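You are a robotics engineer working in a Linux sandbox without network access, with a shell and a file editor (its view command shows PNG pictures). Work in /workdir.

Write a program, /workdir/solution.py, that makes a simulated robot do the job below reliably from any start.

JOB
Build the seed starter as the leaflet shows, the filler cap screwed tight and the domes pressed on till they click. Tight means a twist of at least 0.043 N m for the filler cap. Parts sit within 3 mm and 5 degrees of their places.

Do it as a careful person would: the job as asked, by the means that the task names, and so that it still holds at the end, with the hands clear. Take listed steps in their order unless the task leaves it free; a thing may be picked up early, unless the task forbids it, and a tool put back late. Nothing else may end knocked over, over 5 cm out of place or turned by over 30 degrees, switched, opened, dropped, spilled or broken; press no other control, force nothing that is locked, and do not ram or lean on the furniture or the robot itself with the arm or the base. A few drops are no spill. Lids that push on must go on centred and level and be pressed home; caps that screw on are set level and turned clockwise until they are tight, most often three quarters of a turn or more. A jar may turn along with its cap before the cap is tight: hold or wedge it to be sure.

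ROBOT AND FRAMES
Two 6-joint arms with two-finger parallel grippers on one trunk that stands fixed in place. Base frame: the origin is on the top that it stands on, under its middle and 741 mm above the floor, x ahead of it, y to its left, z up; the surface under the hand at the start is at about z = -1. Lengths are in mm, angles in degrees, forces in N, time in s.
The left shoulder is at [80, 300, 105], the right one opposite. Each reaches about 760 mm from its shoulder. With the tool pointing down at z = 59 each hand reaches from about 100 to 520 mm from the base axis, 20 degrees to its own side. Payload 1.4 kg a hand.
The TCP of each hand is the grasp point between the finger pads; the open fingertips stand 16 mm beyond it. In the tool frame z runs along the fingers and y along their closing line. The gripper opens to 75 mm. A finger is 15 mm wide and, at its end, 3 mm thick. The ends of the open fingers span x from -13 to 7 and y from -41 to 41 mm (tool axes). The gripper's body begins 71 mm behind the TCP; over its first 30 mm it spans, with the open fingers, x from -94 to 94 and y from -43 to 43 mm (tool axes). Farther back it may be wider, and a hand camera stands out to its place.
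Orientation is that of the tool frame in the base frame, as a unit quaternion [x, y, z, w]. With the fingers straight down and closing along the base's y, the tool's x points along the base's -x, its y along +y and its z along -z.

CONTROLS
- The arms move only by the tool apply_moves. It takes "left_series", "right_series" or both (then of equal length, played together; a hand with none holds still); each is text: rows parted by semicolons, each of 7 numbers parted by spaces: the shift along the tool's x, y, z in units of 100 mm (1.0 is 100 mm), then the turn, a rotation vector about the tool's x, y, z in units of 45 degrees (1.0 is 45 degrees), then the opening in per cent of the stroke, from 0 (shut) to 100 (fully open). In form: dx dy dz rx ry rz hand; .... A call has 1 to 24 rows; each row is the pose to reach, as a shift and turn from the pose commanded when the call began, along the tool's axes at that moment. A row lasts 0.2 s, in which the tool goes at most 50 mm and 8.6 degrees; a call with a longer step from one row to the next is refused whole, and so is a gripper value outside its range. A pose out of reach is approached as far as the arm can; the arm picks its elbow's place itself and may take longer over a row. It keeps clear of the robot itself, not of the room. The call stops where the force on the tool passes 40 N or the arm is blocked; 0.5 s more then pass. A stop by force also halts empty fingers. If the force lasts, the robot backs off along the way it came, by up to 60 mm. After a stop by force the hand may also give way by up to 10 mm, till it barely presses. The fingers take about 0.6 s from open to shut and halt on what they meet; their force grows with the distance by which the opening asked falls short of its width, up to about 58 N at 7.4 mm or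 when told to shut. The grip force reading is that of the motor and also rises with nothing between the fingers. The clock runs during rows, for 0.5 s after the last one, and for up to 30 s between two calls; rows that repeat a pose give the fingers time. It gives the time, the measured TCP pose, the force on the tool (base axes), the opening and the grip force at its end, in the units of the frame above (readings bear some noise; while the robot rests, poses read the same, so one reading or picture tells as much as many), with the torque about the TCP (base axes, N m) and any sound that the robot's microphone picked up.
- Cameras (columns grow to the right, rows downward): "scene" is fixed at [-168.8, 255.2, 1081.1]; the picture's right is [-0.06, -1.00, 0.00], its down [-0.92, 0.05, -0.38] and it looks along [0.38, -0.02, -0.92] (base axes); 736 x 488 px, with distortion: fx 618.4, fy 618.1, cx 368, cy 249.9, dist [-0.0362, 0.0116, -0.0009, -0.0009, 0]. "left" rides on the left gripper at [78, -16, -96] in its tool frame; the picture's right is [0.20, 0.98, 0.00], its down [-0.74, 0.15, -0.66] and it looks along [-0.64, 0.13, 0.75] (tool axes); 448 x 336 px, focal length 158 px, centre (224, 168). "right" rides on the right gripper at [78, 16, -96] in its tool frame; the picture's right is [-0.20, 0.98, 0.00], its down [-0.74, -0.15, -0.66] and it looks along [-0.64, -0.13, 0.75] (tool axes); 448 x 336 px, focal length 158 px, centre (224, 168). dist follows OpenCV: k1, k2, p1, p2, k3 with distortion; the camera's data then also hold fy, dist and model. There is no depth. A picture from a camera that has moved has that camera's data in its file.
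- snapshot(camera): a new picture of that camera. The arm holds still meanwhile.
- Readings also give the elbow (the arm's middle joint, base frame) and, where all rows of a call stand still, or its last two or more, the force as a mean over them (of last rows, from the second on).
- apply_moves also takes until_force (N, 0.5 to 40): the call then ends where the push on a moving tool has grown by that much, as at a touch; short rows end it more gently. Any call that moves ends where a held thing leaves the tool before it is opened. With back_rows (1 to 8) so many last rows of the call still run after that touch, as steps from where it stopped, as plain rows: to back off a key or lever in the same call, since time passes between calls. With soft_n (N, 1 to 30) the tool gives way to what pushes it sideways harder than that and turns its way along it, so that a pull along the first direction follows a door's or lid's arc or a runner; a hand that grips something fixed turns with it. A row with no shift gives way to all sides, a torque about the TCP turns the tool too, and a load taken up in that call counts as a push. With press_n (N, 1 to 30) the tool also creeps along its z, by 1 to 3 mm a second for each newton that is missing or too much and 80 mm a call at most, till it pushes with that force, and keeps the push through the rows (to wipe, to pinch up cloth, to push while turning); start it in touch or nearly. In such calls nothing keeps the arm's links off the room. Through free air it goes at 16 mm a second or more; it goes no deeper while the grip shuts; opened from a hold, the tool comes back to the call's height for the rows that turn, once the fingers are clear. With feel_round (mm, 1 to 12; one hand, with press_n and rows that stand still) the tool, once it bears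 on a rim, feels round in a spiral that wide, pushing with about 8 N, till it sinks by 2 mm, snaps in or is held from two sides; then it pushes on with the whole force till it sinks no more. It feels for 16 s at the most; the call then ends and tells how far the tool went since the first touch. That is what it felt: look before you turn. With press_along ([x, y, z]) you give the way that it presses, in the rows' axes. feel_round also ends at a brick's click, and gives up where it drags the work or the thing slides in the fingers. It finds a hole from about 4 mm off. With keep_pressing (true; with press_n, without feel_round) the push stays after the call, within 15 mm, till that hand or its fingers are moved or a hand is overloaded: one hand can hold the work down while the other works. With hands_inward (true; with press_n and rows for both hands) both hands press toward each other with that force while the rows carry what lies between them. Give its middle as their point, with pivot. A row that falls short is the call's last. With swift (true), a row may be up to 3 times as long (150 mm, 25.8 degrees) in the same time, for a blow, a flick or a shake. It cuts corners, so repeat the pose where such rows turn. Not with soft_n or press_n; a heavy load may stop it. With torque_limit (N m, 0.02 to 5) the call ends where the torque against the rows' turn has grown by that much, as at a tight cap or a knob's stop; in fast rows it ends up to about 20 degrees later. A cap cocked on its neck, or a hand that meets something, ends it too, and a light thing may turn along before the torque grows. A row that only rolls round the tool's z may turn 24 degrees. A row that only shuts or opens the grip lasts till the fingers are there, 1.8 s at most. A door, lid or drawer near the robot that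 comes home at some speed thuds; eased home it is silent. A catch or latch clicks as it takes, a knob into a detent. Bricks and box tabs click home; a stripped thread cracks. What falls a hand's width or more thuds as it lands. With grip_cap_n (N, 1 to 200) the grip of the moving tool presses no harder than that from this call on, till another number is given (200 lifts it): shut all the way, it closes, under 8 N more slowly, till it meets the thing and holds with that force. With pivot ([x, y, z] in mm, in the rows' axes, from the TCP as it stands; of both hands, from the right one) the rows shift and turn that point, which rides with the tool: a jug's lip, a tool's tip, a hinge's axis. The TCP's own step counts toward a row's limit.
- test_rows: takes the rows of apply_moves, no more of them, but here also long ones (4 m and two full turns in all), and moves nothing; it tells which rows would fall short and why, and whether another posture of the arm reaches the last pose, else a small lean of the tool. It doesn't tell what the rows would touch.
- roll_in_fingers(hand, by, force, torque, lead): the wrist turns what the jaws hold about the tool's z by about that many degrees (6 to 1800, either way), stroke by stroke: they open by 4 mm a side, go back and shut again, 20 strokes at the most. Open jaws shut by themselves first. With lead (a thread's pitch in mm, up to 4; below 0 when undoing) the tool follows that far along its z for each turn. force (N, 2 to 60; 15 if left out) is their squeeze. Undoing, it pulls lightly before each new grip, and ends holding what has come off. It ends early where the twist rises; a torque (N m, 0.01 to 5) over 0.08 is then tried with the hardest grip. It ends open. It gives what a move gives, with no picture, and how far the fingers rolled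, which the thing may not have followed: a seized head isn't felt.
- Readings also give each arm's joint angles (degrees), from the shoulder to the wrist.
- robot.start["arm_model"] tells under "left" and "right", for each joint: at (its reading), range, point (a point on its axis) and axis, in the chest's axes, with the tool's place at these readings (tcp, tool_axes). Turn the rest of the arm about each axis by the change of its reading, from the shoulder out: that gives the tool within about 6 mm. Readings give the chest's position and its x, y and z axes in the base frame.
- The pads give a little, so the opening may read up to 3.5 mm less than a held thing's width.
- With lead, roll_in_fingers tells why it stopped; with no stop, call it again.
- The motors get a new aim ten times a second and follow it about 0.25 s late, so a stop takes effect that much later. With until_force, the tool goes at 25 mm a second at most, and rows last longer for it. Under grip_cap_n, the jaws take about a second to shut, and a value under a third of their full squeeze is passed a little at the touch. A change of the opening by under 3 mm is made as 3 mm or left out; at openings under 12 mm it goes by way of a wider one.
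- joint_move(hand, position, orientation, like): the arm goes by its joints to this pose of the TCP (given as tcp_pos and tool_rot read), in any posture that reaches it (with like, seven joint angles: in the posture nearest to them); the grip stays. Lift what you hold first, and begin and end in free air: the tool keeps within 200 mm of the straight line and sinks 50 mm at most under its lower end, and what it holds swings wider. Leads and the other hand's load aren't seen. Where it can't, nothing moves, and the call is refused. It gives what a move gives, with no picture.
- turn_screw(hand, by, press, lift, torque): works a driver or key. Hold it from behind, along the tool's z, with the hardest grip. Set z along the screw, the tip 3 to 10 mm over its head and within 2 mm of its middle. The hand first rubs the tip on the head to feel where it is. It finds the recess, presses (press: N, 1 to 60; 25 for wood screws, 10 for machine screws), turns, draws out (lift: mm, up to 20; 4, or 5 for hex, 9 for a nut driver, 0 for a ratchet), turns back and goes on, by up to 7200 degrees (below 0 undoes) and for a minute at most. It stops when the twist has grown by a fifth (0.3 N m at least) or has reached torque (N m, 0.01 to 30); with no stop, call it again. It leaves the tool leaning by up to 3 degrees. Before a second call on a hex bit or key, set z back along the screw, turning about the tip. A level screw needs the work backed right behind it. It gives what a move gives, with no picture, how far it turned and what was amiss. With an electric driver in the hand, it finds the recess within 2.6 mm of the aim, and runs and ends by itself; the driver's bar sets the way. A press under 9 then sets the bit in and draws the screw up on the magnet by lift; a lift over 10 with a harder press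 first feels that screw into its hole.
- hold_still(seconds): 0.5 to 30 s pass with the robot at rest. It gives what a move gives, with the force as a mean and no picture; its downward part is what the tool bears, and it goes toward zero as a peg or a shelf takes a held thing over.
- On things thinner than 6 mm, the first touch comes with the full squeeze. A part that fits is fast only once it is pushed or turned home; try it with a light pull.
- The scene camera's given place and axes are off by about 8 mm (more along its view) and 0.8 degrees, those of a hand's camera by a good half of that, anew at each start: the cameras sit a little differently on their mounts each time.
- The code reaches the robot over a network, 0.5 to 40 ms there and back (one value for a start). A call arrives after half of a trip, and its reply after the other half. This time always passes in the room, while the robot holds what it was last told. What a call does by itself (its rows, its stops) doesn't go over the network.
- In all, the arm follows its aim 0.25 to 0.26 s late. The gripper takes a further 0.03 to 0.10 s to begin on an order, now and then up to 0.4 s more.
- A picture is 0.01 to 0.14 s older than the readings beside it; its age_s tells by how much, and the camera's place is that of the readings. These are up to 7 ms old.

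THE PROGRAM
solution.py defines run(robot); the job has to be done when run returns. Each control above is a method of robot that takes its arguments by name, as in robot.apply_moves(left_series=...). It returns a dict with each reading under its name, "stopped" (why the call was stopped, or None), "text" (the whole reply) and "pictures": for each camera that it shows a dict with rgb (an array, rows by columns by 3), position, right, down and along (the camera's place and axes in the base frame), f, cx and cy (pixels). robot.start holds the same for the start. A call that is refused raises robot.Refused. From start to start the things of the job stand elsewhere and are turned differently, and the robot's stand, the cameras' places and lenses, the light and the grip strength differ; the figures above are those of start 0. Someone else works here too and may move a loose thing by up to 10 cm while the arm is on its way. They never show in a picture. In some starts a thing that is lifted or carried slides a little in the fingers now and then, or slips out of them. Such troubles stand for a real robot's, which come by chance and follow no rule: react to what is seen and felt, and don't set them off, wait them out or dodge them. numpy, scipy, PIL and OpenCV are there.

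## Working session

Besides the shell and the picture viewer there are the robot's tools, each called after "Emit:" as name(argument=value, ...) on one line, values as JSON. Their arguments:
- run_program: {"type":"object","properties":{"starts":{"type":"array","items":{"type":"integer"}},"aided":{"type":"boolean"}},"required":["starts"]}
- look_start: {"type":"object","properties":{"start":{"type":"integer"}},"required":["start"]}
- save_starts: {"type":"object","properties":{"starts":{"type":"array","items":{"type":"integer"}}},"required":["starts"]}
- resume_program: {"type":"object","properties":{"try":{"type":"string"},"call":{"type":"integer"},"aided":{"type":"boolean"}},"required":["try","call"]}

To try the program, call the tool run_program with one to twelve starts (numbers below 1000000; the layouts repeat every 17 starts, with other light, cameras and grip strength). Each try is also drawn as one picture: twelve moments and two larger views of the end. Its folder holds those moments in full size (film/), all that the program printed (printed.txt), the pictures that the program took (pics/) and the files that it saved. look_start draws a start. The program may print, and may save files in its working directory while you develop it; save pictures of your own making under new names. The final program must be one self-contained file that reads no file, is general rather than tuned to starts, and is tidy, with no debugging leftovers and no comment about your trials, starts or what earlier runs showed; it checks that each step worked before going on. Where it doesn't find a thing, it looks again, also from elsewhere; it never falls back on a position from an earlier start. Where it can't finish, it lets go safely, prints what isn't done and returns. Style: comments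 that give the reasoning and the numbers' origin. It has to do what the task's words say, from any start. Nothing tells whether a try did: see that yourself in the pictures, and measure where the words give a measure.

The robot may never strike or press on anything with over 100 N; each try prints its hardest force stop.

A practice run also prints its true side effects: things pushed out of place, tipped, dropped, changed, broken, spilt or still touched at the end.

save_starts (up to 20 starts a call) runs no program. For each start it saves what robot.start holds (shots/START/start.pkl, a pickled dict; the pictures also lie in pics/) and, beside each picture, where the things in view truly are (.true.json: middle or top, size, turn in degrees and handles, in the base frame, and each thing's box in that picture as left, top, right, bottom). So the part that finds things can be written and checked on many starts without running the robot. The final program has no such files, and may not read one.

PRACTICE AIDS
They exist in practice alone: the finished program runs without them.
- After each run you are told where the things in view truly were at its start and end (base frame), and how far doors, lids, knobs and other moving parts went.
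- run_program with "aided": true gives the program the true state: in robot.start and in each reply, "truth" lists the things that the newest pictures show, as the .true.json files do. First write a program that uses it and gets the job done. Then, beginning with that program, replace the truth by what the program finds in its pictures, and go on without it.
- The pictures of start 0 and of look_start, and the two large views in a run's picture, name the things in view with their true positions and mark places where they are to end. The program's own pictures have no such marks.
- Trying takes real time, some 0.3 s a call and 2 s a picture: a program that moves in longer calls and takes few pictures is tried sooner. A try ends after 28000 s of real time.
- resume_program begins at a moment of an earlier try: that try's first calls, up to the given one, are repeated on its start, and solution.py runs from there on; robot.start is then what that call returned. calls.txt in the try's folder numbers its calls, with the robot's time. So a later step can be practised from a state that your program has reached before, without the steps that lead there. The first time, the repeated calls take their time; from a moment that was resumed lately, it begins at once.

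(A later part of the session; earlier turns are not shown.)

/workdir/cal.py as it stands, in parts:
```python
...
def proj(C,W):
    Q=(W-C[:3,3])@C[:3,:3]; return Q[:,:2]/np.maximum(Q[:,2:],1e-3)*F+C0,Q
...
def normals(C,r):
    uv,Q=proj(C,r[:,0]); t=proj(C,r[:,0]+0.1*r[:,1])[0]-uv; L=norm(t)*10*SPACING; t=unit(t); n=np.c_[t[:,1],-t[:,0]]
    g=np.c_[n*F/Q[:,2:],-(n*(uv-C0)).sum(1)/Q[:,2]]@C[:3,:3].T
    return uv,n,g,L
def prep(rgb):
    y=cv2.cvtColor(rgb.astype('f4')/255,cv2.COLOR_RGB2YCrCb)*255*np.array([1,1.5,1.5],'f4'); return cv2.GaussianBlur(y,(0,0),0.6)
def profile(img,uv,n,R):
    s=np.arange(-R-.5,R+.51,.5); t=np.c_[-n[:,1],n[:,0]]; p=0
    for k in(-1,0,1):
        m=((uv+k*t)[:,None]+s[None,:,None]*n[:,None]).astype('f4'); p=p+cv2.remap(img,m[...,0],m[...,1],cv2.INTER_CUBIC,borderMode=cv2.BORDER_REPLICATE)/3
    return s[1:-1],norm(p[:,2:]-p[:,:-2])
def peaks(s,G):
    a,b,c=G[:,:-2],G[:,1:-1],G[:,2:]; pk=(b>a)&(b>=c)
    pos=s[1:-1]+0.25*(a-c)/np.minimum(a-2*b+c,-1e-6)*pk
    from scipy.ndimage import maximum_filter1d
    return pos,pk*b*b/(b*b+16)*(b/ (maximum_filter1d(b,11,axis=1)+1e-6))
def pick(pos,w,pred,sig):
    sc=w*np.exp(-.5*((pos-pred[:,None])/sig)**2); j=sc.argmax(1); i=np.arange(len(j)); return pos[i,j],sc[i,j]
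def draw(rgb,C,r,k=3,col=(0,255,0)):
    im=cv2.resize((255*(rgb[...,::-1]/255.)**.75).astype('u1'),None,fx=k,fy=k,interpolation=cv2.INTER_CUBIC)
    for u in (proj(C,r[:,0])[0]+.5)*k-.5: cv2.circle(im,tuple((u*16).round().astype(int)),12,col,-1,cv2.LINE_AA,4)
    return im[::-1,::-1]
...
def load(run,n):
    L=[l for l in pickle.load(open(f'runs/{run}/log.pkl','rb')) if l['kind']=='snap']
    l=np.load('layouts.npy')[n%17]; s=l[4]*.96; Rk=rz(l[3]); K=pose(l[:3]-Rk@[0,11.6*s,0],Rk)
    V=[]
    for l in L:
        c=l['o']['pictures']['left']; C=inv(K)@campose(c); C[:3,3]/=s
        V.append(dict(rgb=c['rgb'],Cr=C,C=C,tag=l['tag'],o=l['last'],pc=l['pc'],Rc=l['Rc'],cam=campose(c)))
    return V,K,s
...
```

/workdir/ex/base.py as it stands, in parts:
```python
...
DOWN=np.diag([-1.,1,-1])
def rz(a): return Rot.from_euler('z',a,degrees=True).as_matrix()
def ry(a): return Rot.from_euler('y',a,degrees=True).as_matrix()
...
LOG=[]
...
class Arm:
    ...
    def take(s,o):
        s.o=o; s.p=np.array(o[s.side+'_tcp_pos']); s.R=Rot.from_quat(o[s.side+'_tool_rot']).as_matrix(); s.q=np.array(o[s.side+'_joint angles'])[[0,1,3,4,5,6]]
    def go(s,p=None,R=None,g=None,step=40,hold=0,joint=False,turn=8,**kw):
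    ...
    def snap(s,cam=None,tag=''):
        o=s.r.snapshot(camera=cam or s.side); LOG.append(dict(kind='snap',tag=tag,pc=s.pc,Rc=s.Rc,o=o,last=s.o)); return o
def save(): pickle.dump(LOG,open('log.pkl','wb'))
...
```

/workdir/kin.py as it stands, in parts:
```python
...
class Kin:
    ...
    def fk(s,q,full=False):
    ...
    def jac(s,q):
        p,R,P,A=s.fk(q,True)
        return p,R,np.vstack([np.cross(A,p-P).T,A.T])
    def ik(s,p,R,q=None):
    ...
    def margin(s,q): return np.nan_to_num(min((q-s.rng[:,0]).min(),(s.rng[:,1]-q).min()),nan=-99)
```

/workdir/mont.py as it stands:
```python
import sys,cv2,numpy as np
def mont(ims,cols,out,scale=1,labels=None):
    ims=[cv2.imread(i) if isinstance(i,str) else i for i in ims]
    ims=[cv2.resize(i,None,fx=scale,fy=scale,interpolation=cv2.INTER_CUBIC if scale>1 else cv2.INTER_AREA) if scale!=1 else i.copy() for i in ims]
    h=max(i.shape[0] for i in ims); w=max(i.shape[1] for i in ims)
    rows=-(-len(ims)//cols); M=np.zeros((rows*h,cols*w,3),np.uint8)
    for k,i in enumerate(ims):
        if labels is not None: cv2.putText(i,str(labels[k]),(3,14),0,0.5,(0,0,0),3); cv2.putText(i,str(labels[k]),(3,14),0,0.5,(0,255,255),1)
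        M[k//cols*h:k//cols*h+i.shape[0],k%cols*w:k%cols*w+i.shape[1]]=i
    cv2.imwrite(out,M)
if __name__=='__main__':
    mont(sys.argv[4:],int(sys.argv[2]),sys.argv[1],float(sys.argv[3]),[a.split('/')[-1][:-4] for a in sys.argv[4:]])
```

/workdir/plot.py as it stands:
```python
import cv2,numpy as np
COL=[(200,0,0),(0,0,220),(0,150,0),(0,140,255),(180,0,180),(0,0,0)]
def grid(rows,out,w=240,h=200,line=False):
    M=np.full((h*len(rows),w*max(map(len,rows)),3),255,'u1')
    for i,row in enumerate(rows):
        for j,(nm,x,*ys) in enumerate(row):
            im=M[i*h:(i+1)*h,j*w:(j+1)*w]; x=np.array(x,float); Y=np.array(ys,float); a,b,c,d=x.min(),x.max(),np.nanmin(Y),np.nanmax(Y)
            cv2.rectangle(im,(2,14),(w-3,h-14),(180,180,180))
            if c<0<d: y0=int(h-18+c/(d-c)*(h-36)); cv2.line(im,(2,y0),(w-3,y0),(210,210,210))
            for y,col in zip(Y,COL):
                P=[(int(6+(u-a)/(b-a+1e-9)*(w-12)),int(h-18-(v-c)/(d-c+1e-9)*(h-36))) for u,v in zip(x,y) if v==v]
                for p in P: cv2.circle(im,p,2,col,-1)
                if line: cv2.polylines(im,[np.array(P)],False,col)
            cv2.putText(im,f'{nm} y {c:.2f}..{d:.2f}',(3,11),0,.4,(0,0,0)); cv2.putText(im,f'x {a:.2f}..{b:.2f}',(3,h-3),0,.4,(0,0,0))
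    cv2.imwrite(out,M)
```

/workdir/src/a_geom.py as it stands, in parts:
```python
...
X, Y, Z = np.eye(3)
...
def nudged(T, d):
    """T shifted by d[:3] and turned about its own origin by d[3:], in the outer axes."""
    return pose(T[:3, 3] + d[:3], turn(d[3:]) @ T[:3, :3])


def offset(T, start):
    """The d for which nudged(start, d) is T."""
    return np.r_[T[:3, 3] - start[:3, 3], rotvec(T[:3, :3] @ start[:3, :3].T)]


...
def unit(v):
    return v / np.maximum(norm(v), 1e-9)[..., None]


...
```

View /workdir/v/a.png

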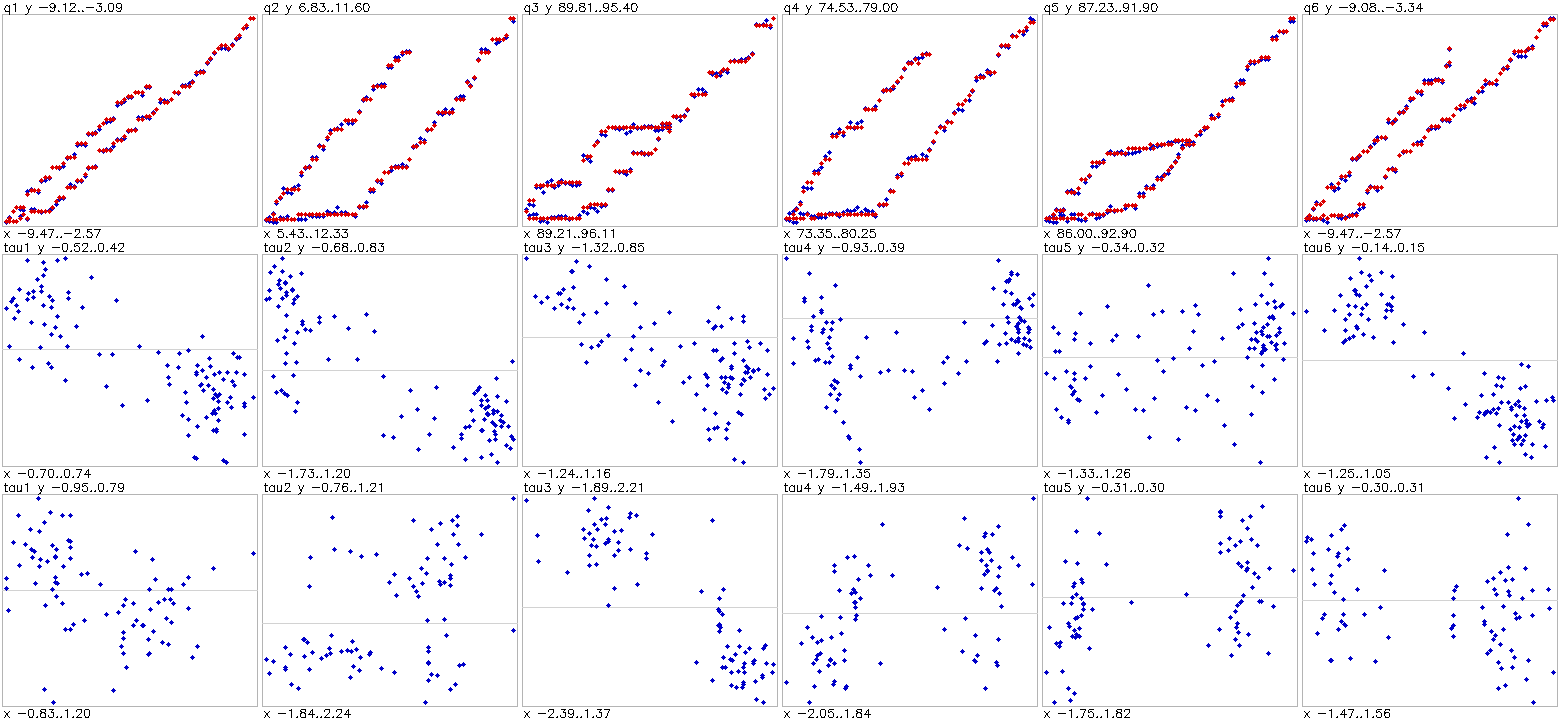

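```bash
cd /workdir; cat > t.py <<'E'
from cal import *
V,K,s=load('005_start2',2)
print([v['o']['left_finger_gap'] for v in V[-7:]])
def show(rgb):
    im=cv2.resize((255*(rgb[110:300,70:360,::-1]/255.)**.55).astype('u1'),None,fx=3,fy=3,interpolation=cv2.INTER_CUBIC)
    for x in range(80,360,20):
        cv2.putText(im,str(x),((x-70)*3-10,10),0,.35,(0,255,255))
        for y in range(120,300,20): cv2.circle(im,((x-70)*3+1,(y-110)*3+1),1,(0,255,255),-1); cv2.putText(im,str(y),(0,(y-110)*3+5),0,.35,(0,255,255))
    return im
mont([show(np.mean([v['rgb'] for v in V[:65]],0)),show(V[-5]['rgb']),show(V[-3]['rgb']),show(V[-1]['rgb'])],2,'v/a.png')
E
python3 t.py
```

```text
[74.9, 60.0, 44.8, 33.8, 22.0, 11.0, 0.0]
```

View /workdir/v/a.png

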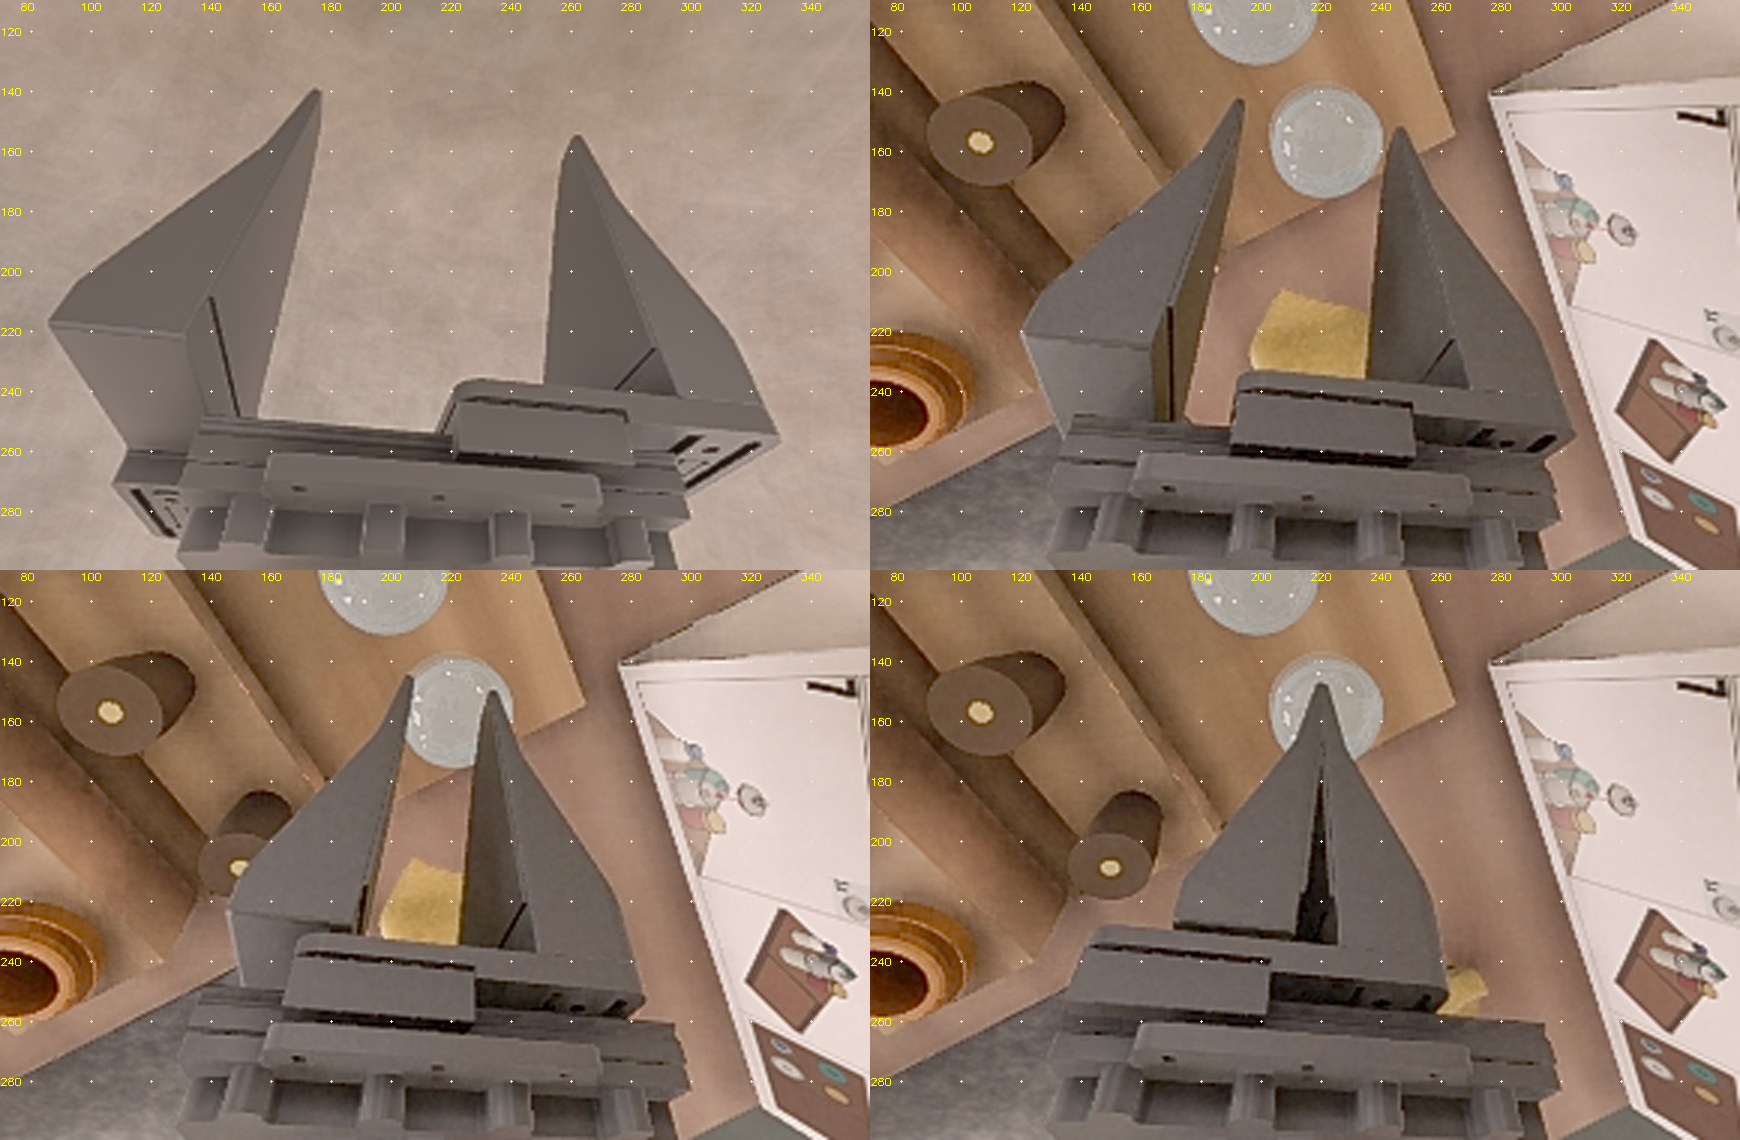

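```bash
cd /workdir; cat > fing.py <<'E'
from cal import *
from scipy.optimize import least_squares
V,K,s=load('005_start2',2)
E0=np.array([[0.20287, -0.73855, -0.64295, 78.61875], [0.97921, 0.15327, 0.13291, -16.20995], [0.00039, -0.65655, 0.75428, -97.31157], [0.0, 0.0, 0.0, 1.0]])
E1=nudged(E0,np.array([4.9,3.0,-5.1,0,.0036,0]))
def tri(a,ga,b,gb,sg):
    r=least_squares(lambda x:np.r_[proj(E1,np.array([[x[0],sg*(ga/2+x[1]),x[2]]]))[0][0]-a,proj(E1,np.array([[x[0],sg*(gb/2+x[1]),x[2]]]))[0][0]-b],[0,0,-30.]); print(r.x,r.fun); return r.x
tri((174.5,139),74.9,(205.5,145),22,-1);tri((86,217),74.9,(145.5,223),22,-1);tri((131,220.5),74.9,(190,226.5),22,-1);tri((96,203),74.9,(153,211.5),22,-1);tri((329,255.5),74.9,(262,250.5),0,1);tri((221,237),74.9,(142,230),0,1)
# vertices: back root, back tip, front tip inner, front tip outer, knee, outer root, front inner root
x0=np.array([[-70,0,-60],[-8,0,12],[5,0,16],[5,3,16],[2,7,-5],[-4,26,-50],[-5,1,-57]],float)
ED=[(0,1),(1,2),(2,3),(3,4),(4,5),(2,6)]
W=[dict(rgb=np.mean([v['rgb'] for v in V[:65]],0),o=V[0]['o'])]*3+V[-7:]
def pts(x,g,E):
    rows=[]
    for sg in(-1,1):
        P=x.copy(); P[:,1]=sg*(g/2+P[:,1])
        for k,(a,b) in enumerate(ED):
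            if k<2 and (g<15 or (sg<0 and g<40)): continue
            if k==5 and g<5: continue
            n=[30,4,2,10,20,16][k]; t=(np.arange(n)+.5)/n
            if k==0: t=.25+.75*t
            rows.append(np.stack([P[a]+t[:,None]*(P[b]-P[a]),np.tile(unit(P[b]-P[a]),(n,1))],1))
    return np.concatenate(rows)
x=np.r_[x0.ravel(),np.zeros(6)]
for sig in(4,3,2,1.5,1,1):
    obs=[]
    for v in W:
        E=nudged(E1,x[-6:]); g=v['o']['left_finger_gap']; r=pts(x[:-6].reshape(-1,3),g,E); uv,n,_,L=normals(E,r); pos,w=peaks(*profile(prep(v['rgb']),uv,n,int(2*sig+2))); m,ww=pick(pos,w,0*L,sig); obs.append((g,uv+m[:,None]*n,n,ww))
    def res(x):
        E=nudged(E1,x[-6:]); X=x[:-6].reshape(-1,3)
        return np.r_[np.concatenate([((proj(E,pts(X,g,E)[:,0])[0]-u)*n).sum(1)*w**.5 for g,u,n,w in obs]),(x[:-6]-x0.ravel())*.1,x[-6:]*[5,.1,5,50,1000,50],X[1:3,1]*20,(X[2]-X[3])[[0,2]]*20,(X[0,1]-X[6,1])*3]
    S=least_squares(res,x,loss='soft_l1',f_scale=.5); x=S.x
print(x[:-6].reshape(-1,3),offset(nudged(E1,x[-6:]),E0)*[1,1,1,57.3,57.3,57.3],np.std(S.fun))
E=nudged(E1,x[-6:])
mont([draw(v['rgb'],E,pts(x[:-6].reshape(-1,3),v['o']['left_finger_gap'],E),3)[::-1,::-1][390:750,240:1020] for v in (W[0],W[-3])],2,'v/a.png')
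E
python3 fing.py
```

```text
[ 6.97  2.21 14.58] [-0.05  0.3   0.05 -0.31]
[  6.41  24.99 -61.72] [ 0.   -0.04 -0.    0.04]
[ 11.49   3.49 -63.88] [ 0.   -0.04 -0.    0.04]
[  9.43  22.93 -56.3 ] [-0.11  1.    0.12 -1.04]
[  6.34  22.41 -69.54] [-0.04  0.48  0.04 -0.46]
[  7.13 -36.1  -65.5 ] [-0.03  0.32  0.03 -0.3 ]
[[-69.25   3.24 -58.08]
 [ -9.67  -0.    10.72]
 [  5.75  -0.11  16.31]
 [  5.75   3.08  16.31]
 [  7.57   7.29 -13.36]
 [  6.21  24.16 -50.93]
 [  7.82   3.18 -59.03]] [ 4.89  2.76 -5.1   0.03  0.21 -0.24] 0.29745051863361993
```

View /workdir/v/a.png

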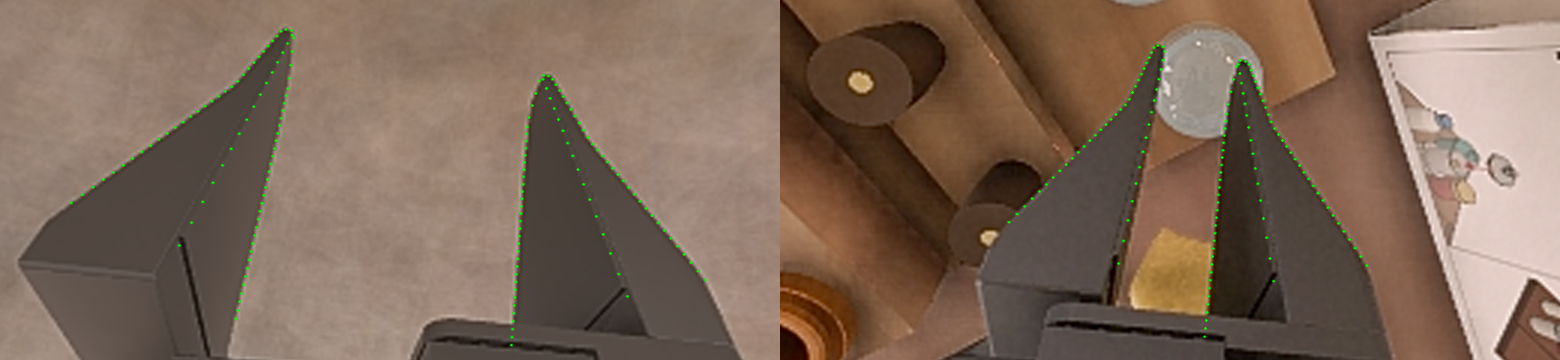

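```bash
cd /workdir; cat > t.py <<'E'
exec(open('kin.py').read()+open('ex/base.py').read())
st=pickle.load(open(f'shots/0/start.pkl','rb')); K=Kin(st,'left')
kits=[(l[:3]-rz(l[3])@[0,11.6*l[4]*.96,0],l[3],l[4]*.96) for l in np.load('layouts.npy')]
def mg(pt,h,t):
    out=[]
    for c,y,s in kits:
        p=c+rz(y)@pt*s; R=rz(y+90+h)@ry(-t)@DOWN; az=np.degrees(np.arctan2(p[1]-300,p[0]-60)); out.append(K.margin(K.ik(p,R,[-az,10,90,60,90,np.clip(h-az,-110,110)])))
    return round(float(min(out)))
for nm,pt,hs in [('lamp place',(0,67,240),(90,)),('lamp pick',(-245,-55,32),(0,)),('lamp pick up',(-245,-55,100),(0,)),('mast place',(0,67,220),(0,)),('mast pick',(-190,45,180),(0,)),('pump pick',(-190,-155,50),(0,-30)),('pump over',(88,0,145),(0,-30)),('deck pick',(5,-143,17),(0,)),('deck over',(5,0,110),(0,)),('pellet over',(-88,0,165),(0,45,-45)),('dome pick',(317,35,25),(0,-45)),('dome pick up',(317,35,90),(0,-45)),('basket pick',(185,-155,60),(0,-45))]:
    for h in hs: print(nm,h,{t:mg(np.array(pt),h,t) for t in(-10,0,10,20,30,35,40,45,50,60)})
E
python3 t.py
cat > ex/e5.py <<'E'
def run(robot):
    a=Arm(robot); a.verbose=False
    try:
        for p,R in [([330,330,140],DOWN),([350,400,180],rz(30)@ry(-20)@DOWN),([300,330,140],DOWN)]:
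            o=robot.joint_move(hand='left',position=p,orientation=Rot.from_matrix(R).as_quat().tolist()); a.take(o); a.pc=np.array(p,float); a.Rc=R; a.show('jm'); print(a.K.ik(a.pc,R,a.q)-a.q)
            a.go(); a.show('still')
        for t in (10,0,-10):
          for az in (5,35):
            for r in (190,170,160,150,140,130,120,110):
                p=np.array([60,300,20])+rz(az)@[r,0,0]; R=ry(-t)@DOWN
                rows=[np.r_[a.Rc.T@(x-a.pc)/100,Rot.from_matrix(a.Rc.T@R).as_rotvec(degrees=True)/45,60] for x in (p+[30,0,50],p)]
                o=robot.test_rows(left_series='; '.join(' '.join('%.5f'%x for x in r) for r in rows))
                if r==190 and t==0 and az==5: print(o['text'])
                if 'short' in o['text'] and 'no row' not in o['text']: print(t,az,r,o['text'][:260].replace('\n',' ')); break
    finally: save()
E
cat kin.py ex/base.py ex/e5.py > solution.py
```

```text
lamp place 90 {-10: -99, 0: -99, 10: -99, 20: -99, 30: -99, 35: -99, 40: -99, 45: -99, 50: -99, 60: -99}
lamp pick 0 {-10: 2, 0: 14, 10: 24, 20: 33, 30: 42, 35: 47, 40: 51, 45: 47, 50: 42, 60: 31}
lamp pick up 0 {-10: -99, 0: -3, 10: 9, 20: 19, 30: 28, 35: 33, 40: 37, 45: 41, 50: 42, 60: 31}
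mast place 0 {-10: -99, 0: -99, 10: -99, 20: 3, 30: 19, 35: 27, 40: 34, 45: 40, 50: 47, 60: 50}
mast pick 0 {-10: -99, 0: -99, 10: -99, 20: -99, 30: 13, 35: 21, 40: 29, 45: 36, 50: 44, 60: 43}
pump pick 0 {-10: 18, 0: 24, 10: 30, 20: 34, 30: 37, 35: 38, 40: 38, 45: 35, 50: 31, 60: 21}
pump pick -30 {-10: 26, 0: 26, 10: 24, 20: 18, 30: 10, 35: 6, 40: 1, 45: -3, 50: -9, 60: -21}
pump over 0 {-10: -10, 0: 3, 10: 15, 20: 26, 30: 36, 35: 41, 40: 46, 45: 42, 50: 37, 60: 28}
pump over -30 {-10: -8, 0: 3, 10: 14, 20: 23, 30: 32, 35: 36, 40: 40, 45: 44, 50: 39, 60: 30}
deck pick 0 {-10: 29, 0: 32, 10: 26, 20: 20, 30: 15, 35: 12, 40: 9, 45: 7, 50: 4, 60: -9}
deck over 0 {-10: -1, 0: 11, 10: 22, 20: 33, 30: 43, 35: 44, 40: 39, 45: 34, 50: 30, 60: 20}
pellet over 0 {-10: -25, 0: -8, 10: 5, 20: 17, 30: 28, 35: 33, 40: 39, 45: 44, 50: 46, 60: 37}
pellet over 45 {-10: -99, 0: -9, 10: 7, 20: 20, 30: 32, 35: 38, 40: 44, 45: 49, 50: 46, 60: 36}
pellet over -45 {-10: -8, 0: -3, 10: -1, 20: 1, 30: 2, 35: 2, 40: 2, 45: 1, 50: 0, 60: -5}
dome pick 0 {-10: -99, 0: 11, 10: 27, 20: 40, 30: 54, 35: 54, 40: 49, 45: 44, 50: 40, 60: 31}
dome pick -45 {-10: -99, 0: 9, 10: 28, 20: 45, 30: 57, 35: 51, 40: 45, 45: 40, 50: 35, 60: 25}
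dome pick up 0 {-10: -99, 0: -10, 10: 12, 20: 26, 30: 40, 35: 47, 40: 53, 45: 54, 50: 49, 60: 39}
dome pick up -45 {-10: -99, 0: -99, 10: 13, 20: 31, 30: 48, 35: 56, 40: 55, 45: 49, 50: 44, 60: 33}
basket pick 0 {-10: 19, 0: 23, 10: 27, 20: 29, 30: 26, 35: 23, 40: 21, 45: 19, 50: 16, 60: 13}
basket pick -45 {-10: 18, 0: 24, 10: 29, 20: 31, 30: 25, 35: 23, 40: 20, 45: 16, 50: 12, 60: -4}
```

Emit:
run_program(starts=[5], aided=true)

```text
start 5: the program ran to its end; ended at 5 s after 31 calls; force stops 0; side effects: none; picture: runs/007_start5/film.png
truly, at the start (base frame, mm): pod deck middle [173.0, 371.0, 23.0], turned -85.0 degrees; yellow pod basket middle [177.0, 194.0, 36.0], turned -85.0 degrees; peat pellet middle [267.0, 202.0, 35.0], turned -85.0 degrees; purple pod basket middle [182.0, 131.0, 36.0], turned -85.0 degrees; peat pellet middle [273.0, 139.0, 35.0], turned -85.0 degrees; orange pod basket middle [188.0, 69.0, 36.0], turned -85.0 degrees; peat pellet middle [278.0, 76.0, 35.0], turned -85.0 degrees; lamp mast middle [337.0, 567.0, 103.0], turned -85.0 degrees; lamp head middle [234.0, 648.0, 21.0], turned -175.0 degrees; filler cap middle [232.0, 558.0, 15.0], turned -85.0 degrees; pod dome middle [358.0, 209.0, 22.0], turned -85.0 degrees; pod dome middle [363.0, 147.0, 22.0], turned -85.0 degrees; pod dome middle [368.0, 84.0, 22.0], turned -85.0 degrees; planter tank middle [321.0, 384.0, 43.0], turned -85.0 degrees; seed starter leaflet middle [521.0, 427.0, 132.0], turned -85.0 degrees; potting board middle [257.0, 378.0, 23.0], turned -85.0 degrees
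truly, at the end (base frame, mm): pod deck middle [173.0, 371.0, 23.0], turned -85.0 degrees; yellow pod basket middle [177.0, 194.0, 36.0], turned -85.0 degrees; peat pellet middle [267.0, 202.0, 35.0], turned -85.0 degrees; purple pod basket middle [182.0, 131.0, 36.0], turned -85.0 degrees; peat pellet middle [273.0, 139.0, 35.0], turned -85.0 degrees; orange pod basket middle [188.0, 69.0, 36.0], turned -85.0 degrees; peat pellet middle [278.0, 76.0, 35.0], turned -85.0 degrees; lamp mast middle [337.0, 567.0, 103.0], turned -85.0 degrees; lamp head middle [234.0, 648.0, 21.0], turned -175.0 degrees; filler cap middle [232.0, 558.0, 15.0], turned -85.0 degrees; pod dome middle [358.0, 209.0, 22.0], turned -85.0 degrees; pod dome middle [363.0, 147.0, 22.0], turned -85.0 degrees; pod dome middle [368.0, 84.0, 22.0], turned -85.0 degrees; planter tank middle [321.0, 384.0, 43.0], turned -85.0 degrees; potting board middle [257.0, 378.0, 23.0], turned -85.0 degrees; linen napkin middle [322.0, -139.0, 16.0], its own corners [[342.0, -123.0, 0.0], [367.0, -219.0, 2.0], [388.0, -212.0, 20.0], [324.0, -6.0, 0.0]], 28% lying open
jm [330. 330. 140.] err [ 6.9 -3.6  2.4] [-0.8 -1.3  1.1] F [3.4, -0.3, 1.9] [-0.03, -0.01, 0.0] gap 75.0 0.0  0.9 
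[-0.1 -0.4  1.3  0.3  0.9 -1.2]
still [330. 330. 140.] err [ 5.2 -3.   1.1] [-0.8 -0.8  0.5] F [3.4, -0.9, 1.6] [0.0, -0.04, 0.07] gap 75.0 0.0  1.6 
jm [350. 400. 180.] err [-5.9 -4.8  0.7] [-1.   1.7 -3. ] F [1.1, 0.9, 2.0] [-0.1, 0.06, -0.02] gap 75.0 0.1  2.5 
[-0.1 -0.4  0.9 -2.4  1.3  2.5]
still [350. 400. 180.] err [-0.8 -2.7  1.1] [-1.1  0.6 -1.1] F [2.5, 1.5, 3.5] [-0.07, 0.11, -0.06] gap 75.0 0.1  3.2 
jm [300. 330. 140.] err [10.1  2.8  3.9] [ 1.4 -3.2  2.8] F [-0.1, 0.5, 1.0] [0.05, -0.07, 0.03] gap 75.0 0.1  4.1 
[ 0.1  0.7  0.7  2.1 -1.1 -2.6]
still [300. 330. 140.] err [6.8 3.6 4.4] [ 1.3 -2.4  0.9] F [0.1, -0.8, 0.3] [0.03, -0.07, 0.06] gap 75.0 0.1  4.8 
10 5 170 left hand would fall short: row 2 (row 2: the arm would meet the robot's body; short by 23.0 mm and 0.0 degrees; no clear posture reaches the last pose from here; it does with the tool turned by [-10.0, 11.0, -2.0] degrees about the base axes)
10 35 150 left hand would fall short: row 2 (row 2: the arm would meet the robot's body; short by 9.0 mm and 0.0 degrees; no clear posture reaches the last pose from here; it does with the tool turned by [-15.0, 0.0, -3.0] degrees about the base axes)
every row is in reach
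0 5 160 left hand would fall short: row 2 (row 2: the arm would meet the robot's body; short by 10.0 mm and 0.0 degrees; no clear posture reaches the last pose from here; it does with the tool turned by [-15.0, 0.0, 0.0] degrees about the base axes)
0 35 140 left hand would fall short: row 2 (row 2: the arm would meet the robot's body; short by 19.0 mm and 0.0 degrees; no clear posture reaches the last pose from here; it does with the tool turned by [-15.0, 0.0, 0.0] degrees about the base axes)
-10 5 140 left hand would fall short: row 2 (row 2: the arm would meet the robot's body; short by 11.0 mm and 0.0 degrees; no clear posture reaches the last pose from here; it does with the tool turned by [-10.0, 11.0, 2.0] degrees about the base axes)
-10 35 130 left hand would fall short: row 2 (row 2: the arm would meet the robot's body; short by 19.0 mm and 0.0 degrees; no clear posture reaches the last pose from here; it does with the tool turned by [-15.0, 0.0, 3.0] degrees about the base axes)
```

```bash
cd /workdir; cat >> ex/base.py <<'E'
def sendq(a,qs,tag='',**kw):
    P=[a.K.fk(q) for q in qs]
    rows=[np.r_[a.Rc.T@(p-a.pc)/100,Rot.from_matrix(a.Rc.T@R).as_rotvec(degrees=True)/45,a.g] for p,R in P]
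    o=a.r.apply_moves(left_series='; '.join(' '.join('%.6f'%x for x in r) for r in rows),**kw)
    a.pc,a.Rc=P[-1]; a.take(o); o.pop('text'); LOG.append(dict(kind='go',tag=tag,pc=a.pc,Rc=a.Rc,o=o,qs=qs))
    if o['stopped']: a.show('!!')
    return o
def sync(a,p,R):
    o=a.r.joint_move(hand='left',position=list(map(float,p)),orientation=Rot.from_matrix(R).as_quat().tolist()); a.take(o); a.pc=np.array(p,float); a.Rc=R
E
cat > ex/e6.py <<'E'
def run(robot):
    a=Arm(robot); a.verbose=False; rng=np.random.default_rng(0); band=np.array([.45,1.3,.8,1.3,1.1,.9])
    try:
        sync(a,[330,380,150],ry(-15)@DOWN); a.go(hold=2); q0=a.q.copy()
        for i in range(90):
            sg=np.where(abs(a.q-q0)>2,np.sign(q0-a.q),rng.choice([-1,1],6)); d=rng.uniform(-.2,1.,6)*rng.choice([1,1,2.5],6)
            sendq(a,[a.q+sg*(band+d)]*3,'step')
            if i%3==0: a.snap()
        for i in range(60):
            sg=np.where(abs(a.q-q0)>2,np.sign(q0-a.q),rng.choice([-1,1],6)); d=rng.uniform(0,2.,6)
            sendq(a,[a.q+sg*(band+d)]+[a.q+sg*band*.3]*2,'pulse')
        a.go([250,700,170],rz(60)@ry(-10)@DOWN,joint=True,g=0); a.go([110,600,60],rz(80)@DOWN,joint=True)
        for R in (rz(80)@DOWN,rz(80)@ry(-20)@DOWN):
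            a.go([110,600,40],R)
            for z in list(range(16,-30,-4))+list(range(-24,20,8)):
                q=a.K.ik(np.array([110,600,z]),R,a.q); o=sendq(a,[q]*3,'press')
                if z==-28:
                    for j in (0,3,4,5):
                        for d in (4,-4,0): sendq(a,[q+np.eye(6)[j]*d*(.5 if j==0 else 1)*f for f in (.5,1,1,1)],'press')
    finally: save()
E
sed -i 's/a.go(\[250,700,170\],rz(60)@ry(-10)@DOWN,joint=True,g=0)/a.go([220,450,160],rz(40)@ry(-5)@DOWN,joint=True,g=0); a.go([100,600,150],rz(80)@DOWN,joint=True)/' ex/e6.py
cat kin.py ex/base.py ex/e6.py > solution.py
```

```text
(no output)
```

Emit:
run_program(starts=[4], aided=true)

```text
start 4: the program crashed; ended at 15 s after 18 calls; force stops 0; side effects: none; picture: runs/008_start4/film.png
truly, at the start (base frame, mm): mini pump middle [256.0, 523.0, 35.0], turned -96.0 degrees; pod deck middle [247.0, 333.0, 19.0], turned -96.0 degrees; yellow pod basket middle [215.0, 152.0, 33.0], turned -96.0 degrees; peat pellet middle [309.0, 142.0, 32.0], turned -96.0 degrees; purple pod basket middle [208.0, 87.0, 33.0], turned -96.0 degrees; peat pellet middle [302.0, 76.0, 32.0], turned -96.0 degrees; orange pod basket middle [201.0, 21.0, 33.0], turned -96.0 degrees; peat pellet middle [295.0, 11.0, 32.0], turned -96.0 degrees; lamp mast middle [453.0, 501.0, 103.0], turned -96.0 degrees; lamp head middle [365.0, 604.0, 17.0], turned 174.0 degrees; filler cap middle [345.0, 513.0, 11.0], turned -96.0 degrees; pod dome middle [403.0, 131.0, 19.0], turned -96.0 degrees; pod dome middle [396.0, 66.0, 19.0], turned -96.0 degrees; pod dome middle [389.0, 1.0, 19.0], turned -96.0 degrees; planter tank middle [400.0, 317.0, 41.0], turned -96.0 degrees; potting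 board middle [334.0, 324.0, 20.0], turned -96.0 degrees
truly, at the end (base frame, mm): mini pump middle [256.0, 523.0, 35.0], turned -96.0 degrees; pod deck middle [247.0, 333.0, 19.0], turned -96.0 degrees; yellow pod basket middle [215.0, 152.0, 33.0], turned -96.0 degrees; peat pellet middle [309.0, 142.0, 32.0], turned -96.0 degrees; purple pod basket middle [208.0, 87.0, 33.0], turned -96.0 degrees; peat pellet middle [302.0, 76.0, 32.0], turned -96.0 degrees; orange pod basket middle [201.0, 21.0, 33.0], turned -96.0 degrees; peat pellet middle [295.0, 11.0, 32.0], turned -96.0 degrees; lamp mast middle [453.0, 501.0, 103.0], turned -96.0 degrees; lamp head middle [365.0, 604.0, 17.0], turned 174.0 degrees; filler cap middle [345.0, 513.0, 11.0], turned -96.0 degrees; pod dome middle [403.0, 131.0, 19.0], turned -96.0 degrees; pod dome middle [396.0, 66.0, 19.0], turned -96.0 degrees; pod dome middle [389.0, 1.0, 19.0], turned -96.0 degrees; guest tray leaflet middle [541.0, -252.0, 127.0], turned -96.0 degrees; planter tank middle [400.0, 317.0, 41.0], turned -96.0 degrees
Traceback (most recent call last):
  File "solution.py", line 103, in run
    sendq(a,[a.q+sg*(band+d)]*3,'step')
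    ~~~~~^^^^^^^^^^^^^^^^^^^^^^^^^^^^^^
  File "solution.py", line 91, in sendq
    o=a.r.apply_moves(left_series='; '.join(' '.join('%.6f'%x for x in r) for r in rows),**kw)
Refused: row 1 steps farther than a row can; nothing moved
```

```bash
cd /workdir; cat > t.py <<'E'
from kin import *
from plot import grid
np.set_printoptions(precision=2,suppress=True,linewidth=200)
L=pickle.load(open(f'runs/008_start4/log.pkl','rb')); K=Kin(L[0]['o'],'left'); Q=[];C=[];T=[];tag=[];C0=[];F=[]
for l in L:
    if l['kind']!='go': continue
    o=l['o']; q0=np.array(o['left_joint angles'])[K.idx]; q=(2*q0+K.ik(np.array(o['left_tcp_pos']),Rot.from_quat(o['left_tool_rot']).as_matrix(),q0))/3; Q.append(q); C.append(K.ik(l['pc'],l['Rc'],q)); T.append(K.jac(q)[2].T@np.r_[np.array(o['left_force'])/1000,o['left_moment']]); tag.append(l.get('tag')); C0.append(l['qs'][0] if 'qs' in l else q); F.append(np.r_[l['pc'][2],o['left_tcp_pos'],o['left_force'],o['left_moment']])
Q,C,T,C0,F,tag=map(np.array,(Q,C,T,C0,F,tag)); rows=[]
for t in('step','pulse'):
    i=np.flatnonzero(tag==t); u=C0[i]-Q[i-1]; d=(Q[i]-Q[i-1])*np.sign(u)
    rows.append([(f'{t}{j+1}',abs(u[:,j]),np.where(u[:,j]>0,d[:,j],np.nan),np.where(u[:,j]<0,d[:,j],np.nan)) for j in range(6)])
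i=np.flatnonzero(tag=='press'); rows.append([(f'tau{j+1}',(C-Q)[i,j],T[i,j]) for j in range(6)])
print(np.c_[F[i],(C-Q)[i]][list(range(0,12,2))+[11,25,27,29]])
for j in range(6): print(np.polyfit(np.radians(C-Q)[i,j],T[i,j],1))
grid(rows,'v/a.png',270,240)
E
python3 t.py
```

```text
Traceback (most recent call last):
  File "/workdir/t.py", line 13, in <module>
    print(np.c_[F[i],(C-Q)[i]][list(range(0,12,2))+[11,25,27,29]])
          ~~~~~~~~~~~~~~~~~~~~^^^^^^^^^^^^^^^^^^^^^^^^^^^^^^^^^^^
IndexError: index 0 is out of bounds for axis 0 with size 0
```

View /workdir/v/a.png

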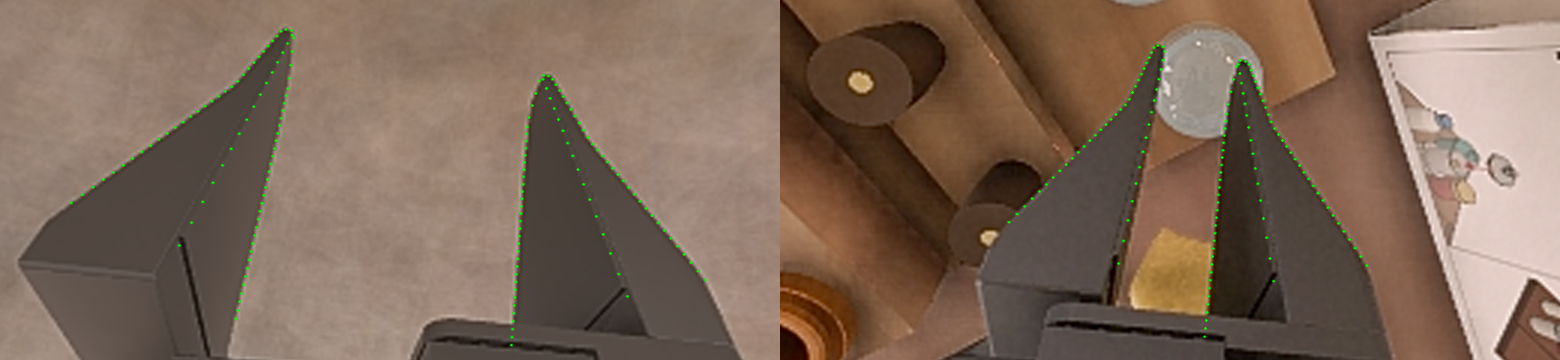

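```bash
cd /workdir; sed -i 's/^    P=\[a.K.fk(q) for q in qs\]/    P=[a.K.fk(q) for q in qs]\n    n=int(np.degrees(Rot.from_matrix(a.Rc.T@P[0][1]).magnitude())\/8.4+np.linalg.norm(P[0][0]-a.pc)\/\/49); qc=a.K.ik(a.pc,a.Rc,a.q); P=[a.K.fk(qc+(qs[0]-qc)*(i+1)\/(n+1)) for i in range(n)]+P/' ex/base.py; cat kin.py ex/base.py ex/e6.py > solution.py; sed -i 's/008_start4/009_start4/' t.py
```

```text
(no output)
```

Emit:
run_program(starts=[4], aided=true)

```text
start 4: the program ran to its end; ended at 254 s after 247 calls; force stops 0; side effects: none; picture: runs/009_start4/film.png
truly, at the start (base frame, mm): mini pump middle [256.0, 523.0, 35.0], turned -96.0 degrees; pod deck middle [247.0, 333.0, 19.0], turned -96.0 degrees; yellow pod basket middle [215.0, 152.0, 33.0], turned -96.0 degrees; peat pellet middle [309.0, 142.0, 32.0], turned -96.0 degrees; purple pod basket middle [208.0, 87.0, 33.0], turned -96.0 degrees; peat pellet middle [302.0, 76.0, 32.0], turned -96.0 degrees; orange pod basket middle [201.0, 21.0, 33.0], turned -96.0 degrees; peat pellet middle [295.0, 11.0, 32.0], turned -96.0 degrees; lamp mast middle [453.0, 501.0, 103.0], turned -96.0 degrees; lamp head middle [365.0, 604.0, 17.0], turned 174.0 degrees; filler cap middle [345.0, 513.0, 11.0], turned -96.0 degrees; pod dome middle [403.0, 131.0, 19.0], turned -96.0 degrees; pod dome middle [396.0, 66.0, 19.0], turned -96.0 degrees; pod dome middle [389.0, 1.0, 19.0], turned -96.0 degrees; planter tank middle [400.0, 317.0, 41.0], turned -96.0 degrees; potting board middle [334.0, 324.0, 20.0], turned -96.0 degrees
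truly, at the end (base frame, mm): mini pump middle [256.0, 523.0, 35.0], turned -96.0 degrees; pod deck middle [247.0, 333.0, 19.0], turned -96.0 degrees; yellow pod basket middle [215.0, 152.0, 33.0], turned -96.0 degrees; peat pellet middle [309.0, 142.0, 32.0], turned -96.0 degrees; purple pod basket middle [208.0, 87.0, 33.0], turned -96.0 degrees; peat pellet middle [302.0, 76.0, 32.0], turned -96.0 degrees; orange pod basket middle [201.0, 21.0, 33.0], turned -96.0 degrees; peat pellet middle [295.0, 11.0, 32.0], turned -96.0 degrees; lamp mast middle [453.0, 501.0, 103.0], turned -96.0 degrees; lamp head middle [365.0, 604.0, 17.0], turned 174.0 degrees; filler cap middle [345.0, 513.0, 11.0], turned -96.0 degrees; pod dome middle [403.0, 131.0, 19.0], turned -96.0 degrees; pod dome middle [396.0, 66.0, 19.0], turned -96.0 degrees; pod dome middle [389.0, 1.0, 19.0], turned -96.0 degrees; guest tray leaflet middle [541.0, -252.0, 127.0], turned -96.0 degrees; linen napkin middle [298.0, -196.0, 11.0], its own corners [[321.0, -185.0, -5.0], [327.0, -283.0, -3.0], [348.0, -280.0, 15.0], [325.0, -66.0, -5.0]], 28% lying open
```

```bash
cd /workdir; python3 t.py
```

```text
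[[ 15.99 109.3  600.3   22.5   -0.5    0.8    1.7   -0.12  -0.06  -0.05   0.53   0.9    0.47  -0.89   0.88   0.73]
 [  8.   110.   601.9   17.2   -0.2   -0.6    1.8   -0.08  -0.04  -0.06   0.44   1.3    0.66  -0.95   0.9    0.71]
 [ -0.   110.1  601.    12.3   -1.2    0.2    3.7   -0.04  -0.13  -0.06   0.43   1.7    0.85  -1.67   0.9    0.64]
 [ -8.   109.9  601.1   11.8   -0.7    1.3   10.5   -0.06  -0.03  -0.04   0.44   2.39   1.74  -3.25   0.9    0.65]
 [-16.   110.   601.4   11.4   -1.5    2.1   15.5   -0.04  -0.03  -0.04   0.44   3.18   2.61  -4.83   0.9    0.64]
 [-24.01 109.8  601.3   11.    -1.5    1.9   22.    -0.07  -0.05  -0.03   0.45   3.98   3.31  -6.4    0.9    0.72]
 [-28.   109.8  600.8   10.2   -1.2    2.3   23.3   -0.07  -0.06   0.     0.45   4.39   3.59  -7.22   0.91   0.72]
 [-16.   110.3  601.1   11.4   -1.     1.9   19.7   -0.19  -0.05  -0.11   0.23   3.42   2.2   -4.5    0.71   1.23]
 [ -0.   110.4  601.    12.2   -1.3    0.3    9.9   -0.01  -0.05  -0.07   0.14   1.92   0.55  -1.34   0.59   0.93]
 [ 16.   110.2  599.7   13.2   -0.9   -2.2   -0.6    0.13  -0.07  -0.07   0.15   0.6   -1.32   1.61   0.59   0.79]]
[-37.97  -0.03]
[-98.04   1.19]
[-77.13  -0.27]
[-4.88  0.23]
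[-6.59  0.14]
[-6.15 -0.01]
```

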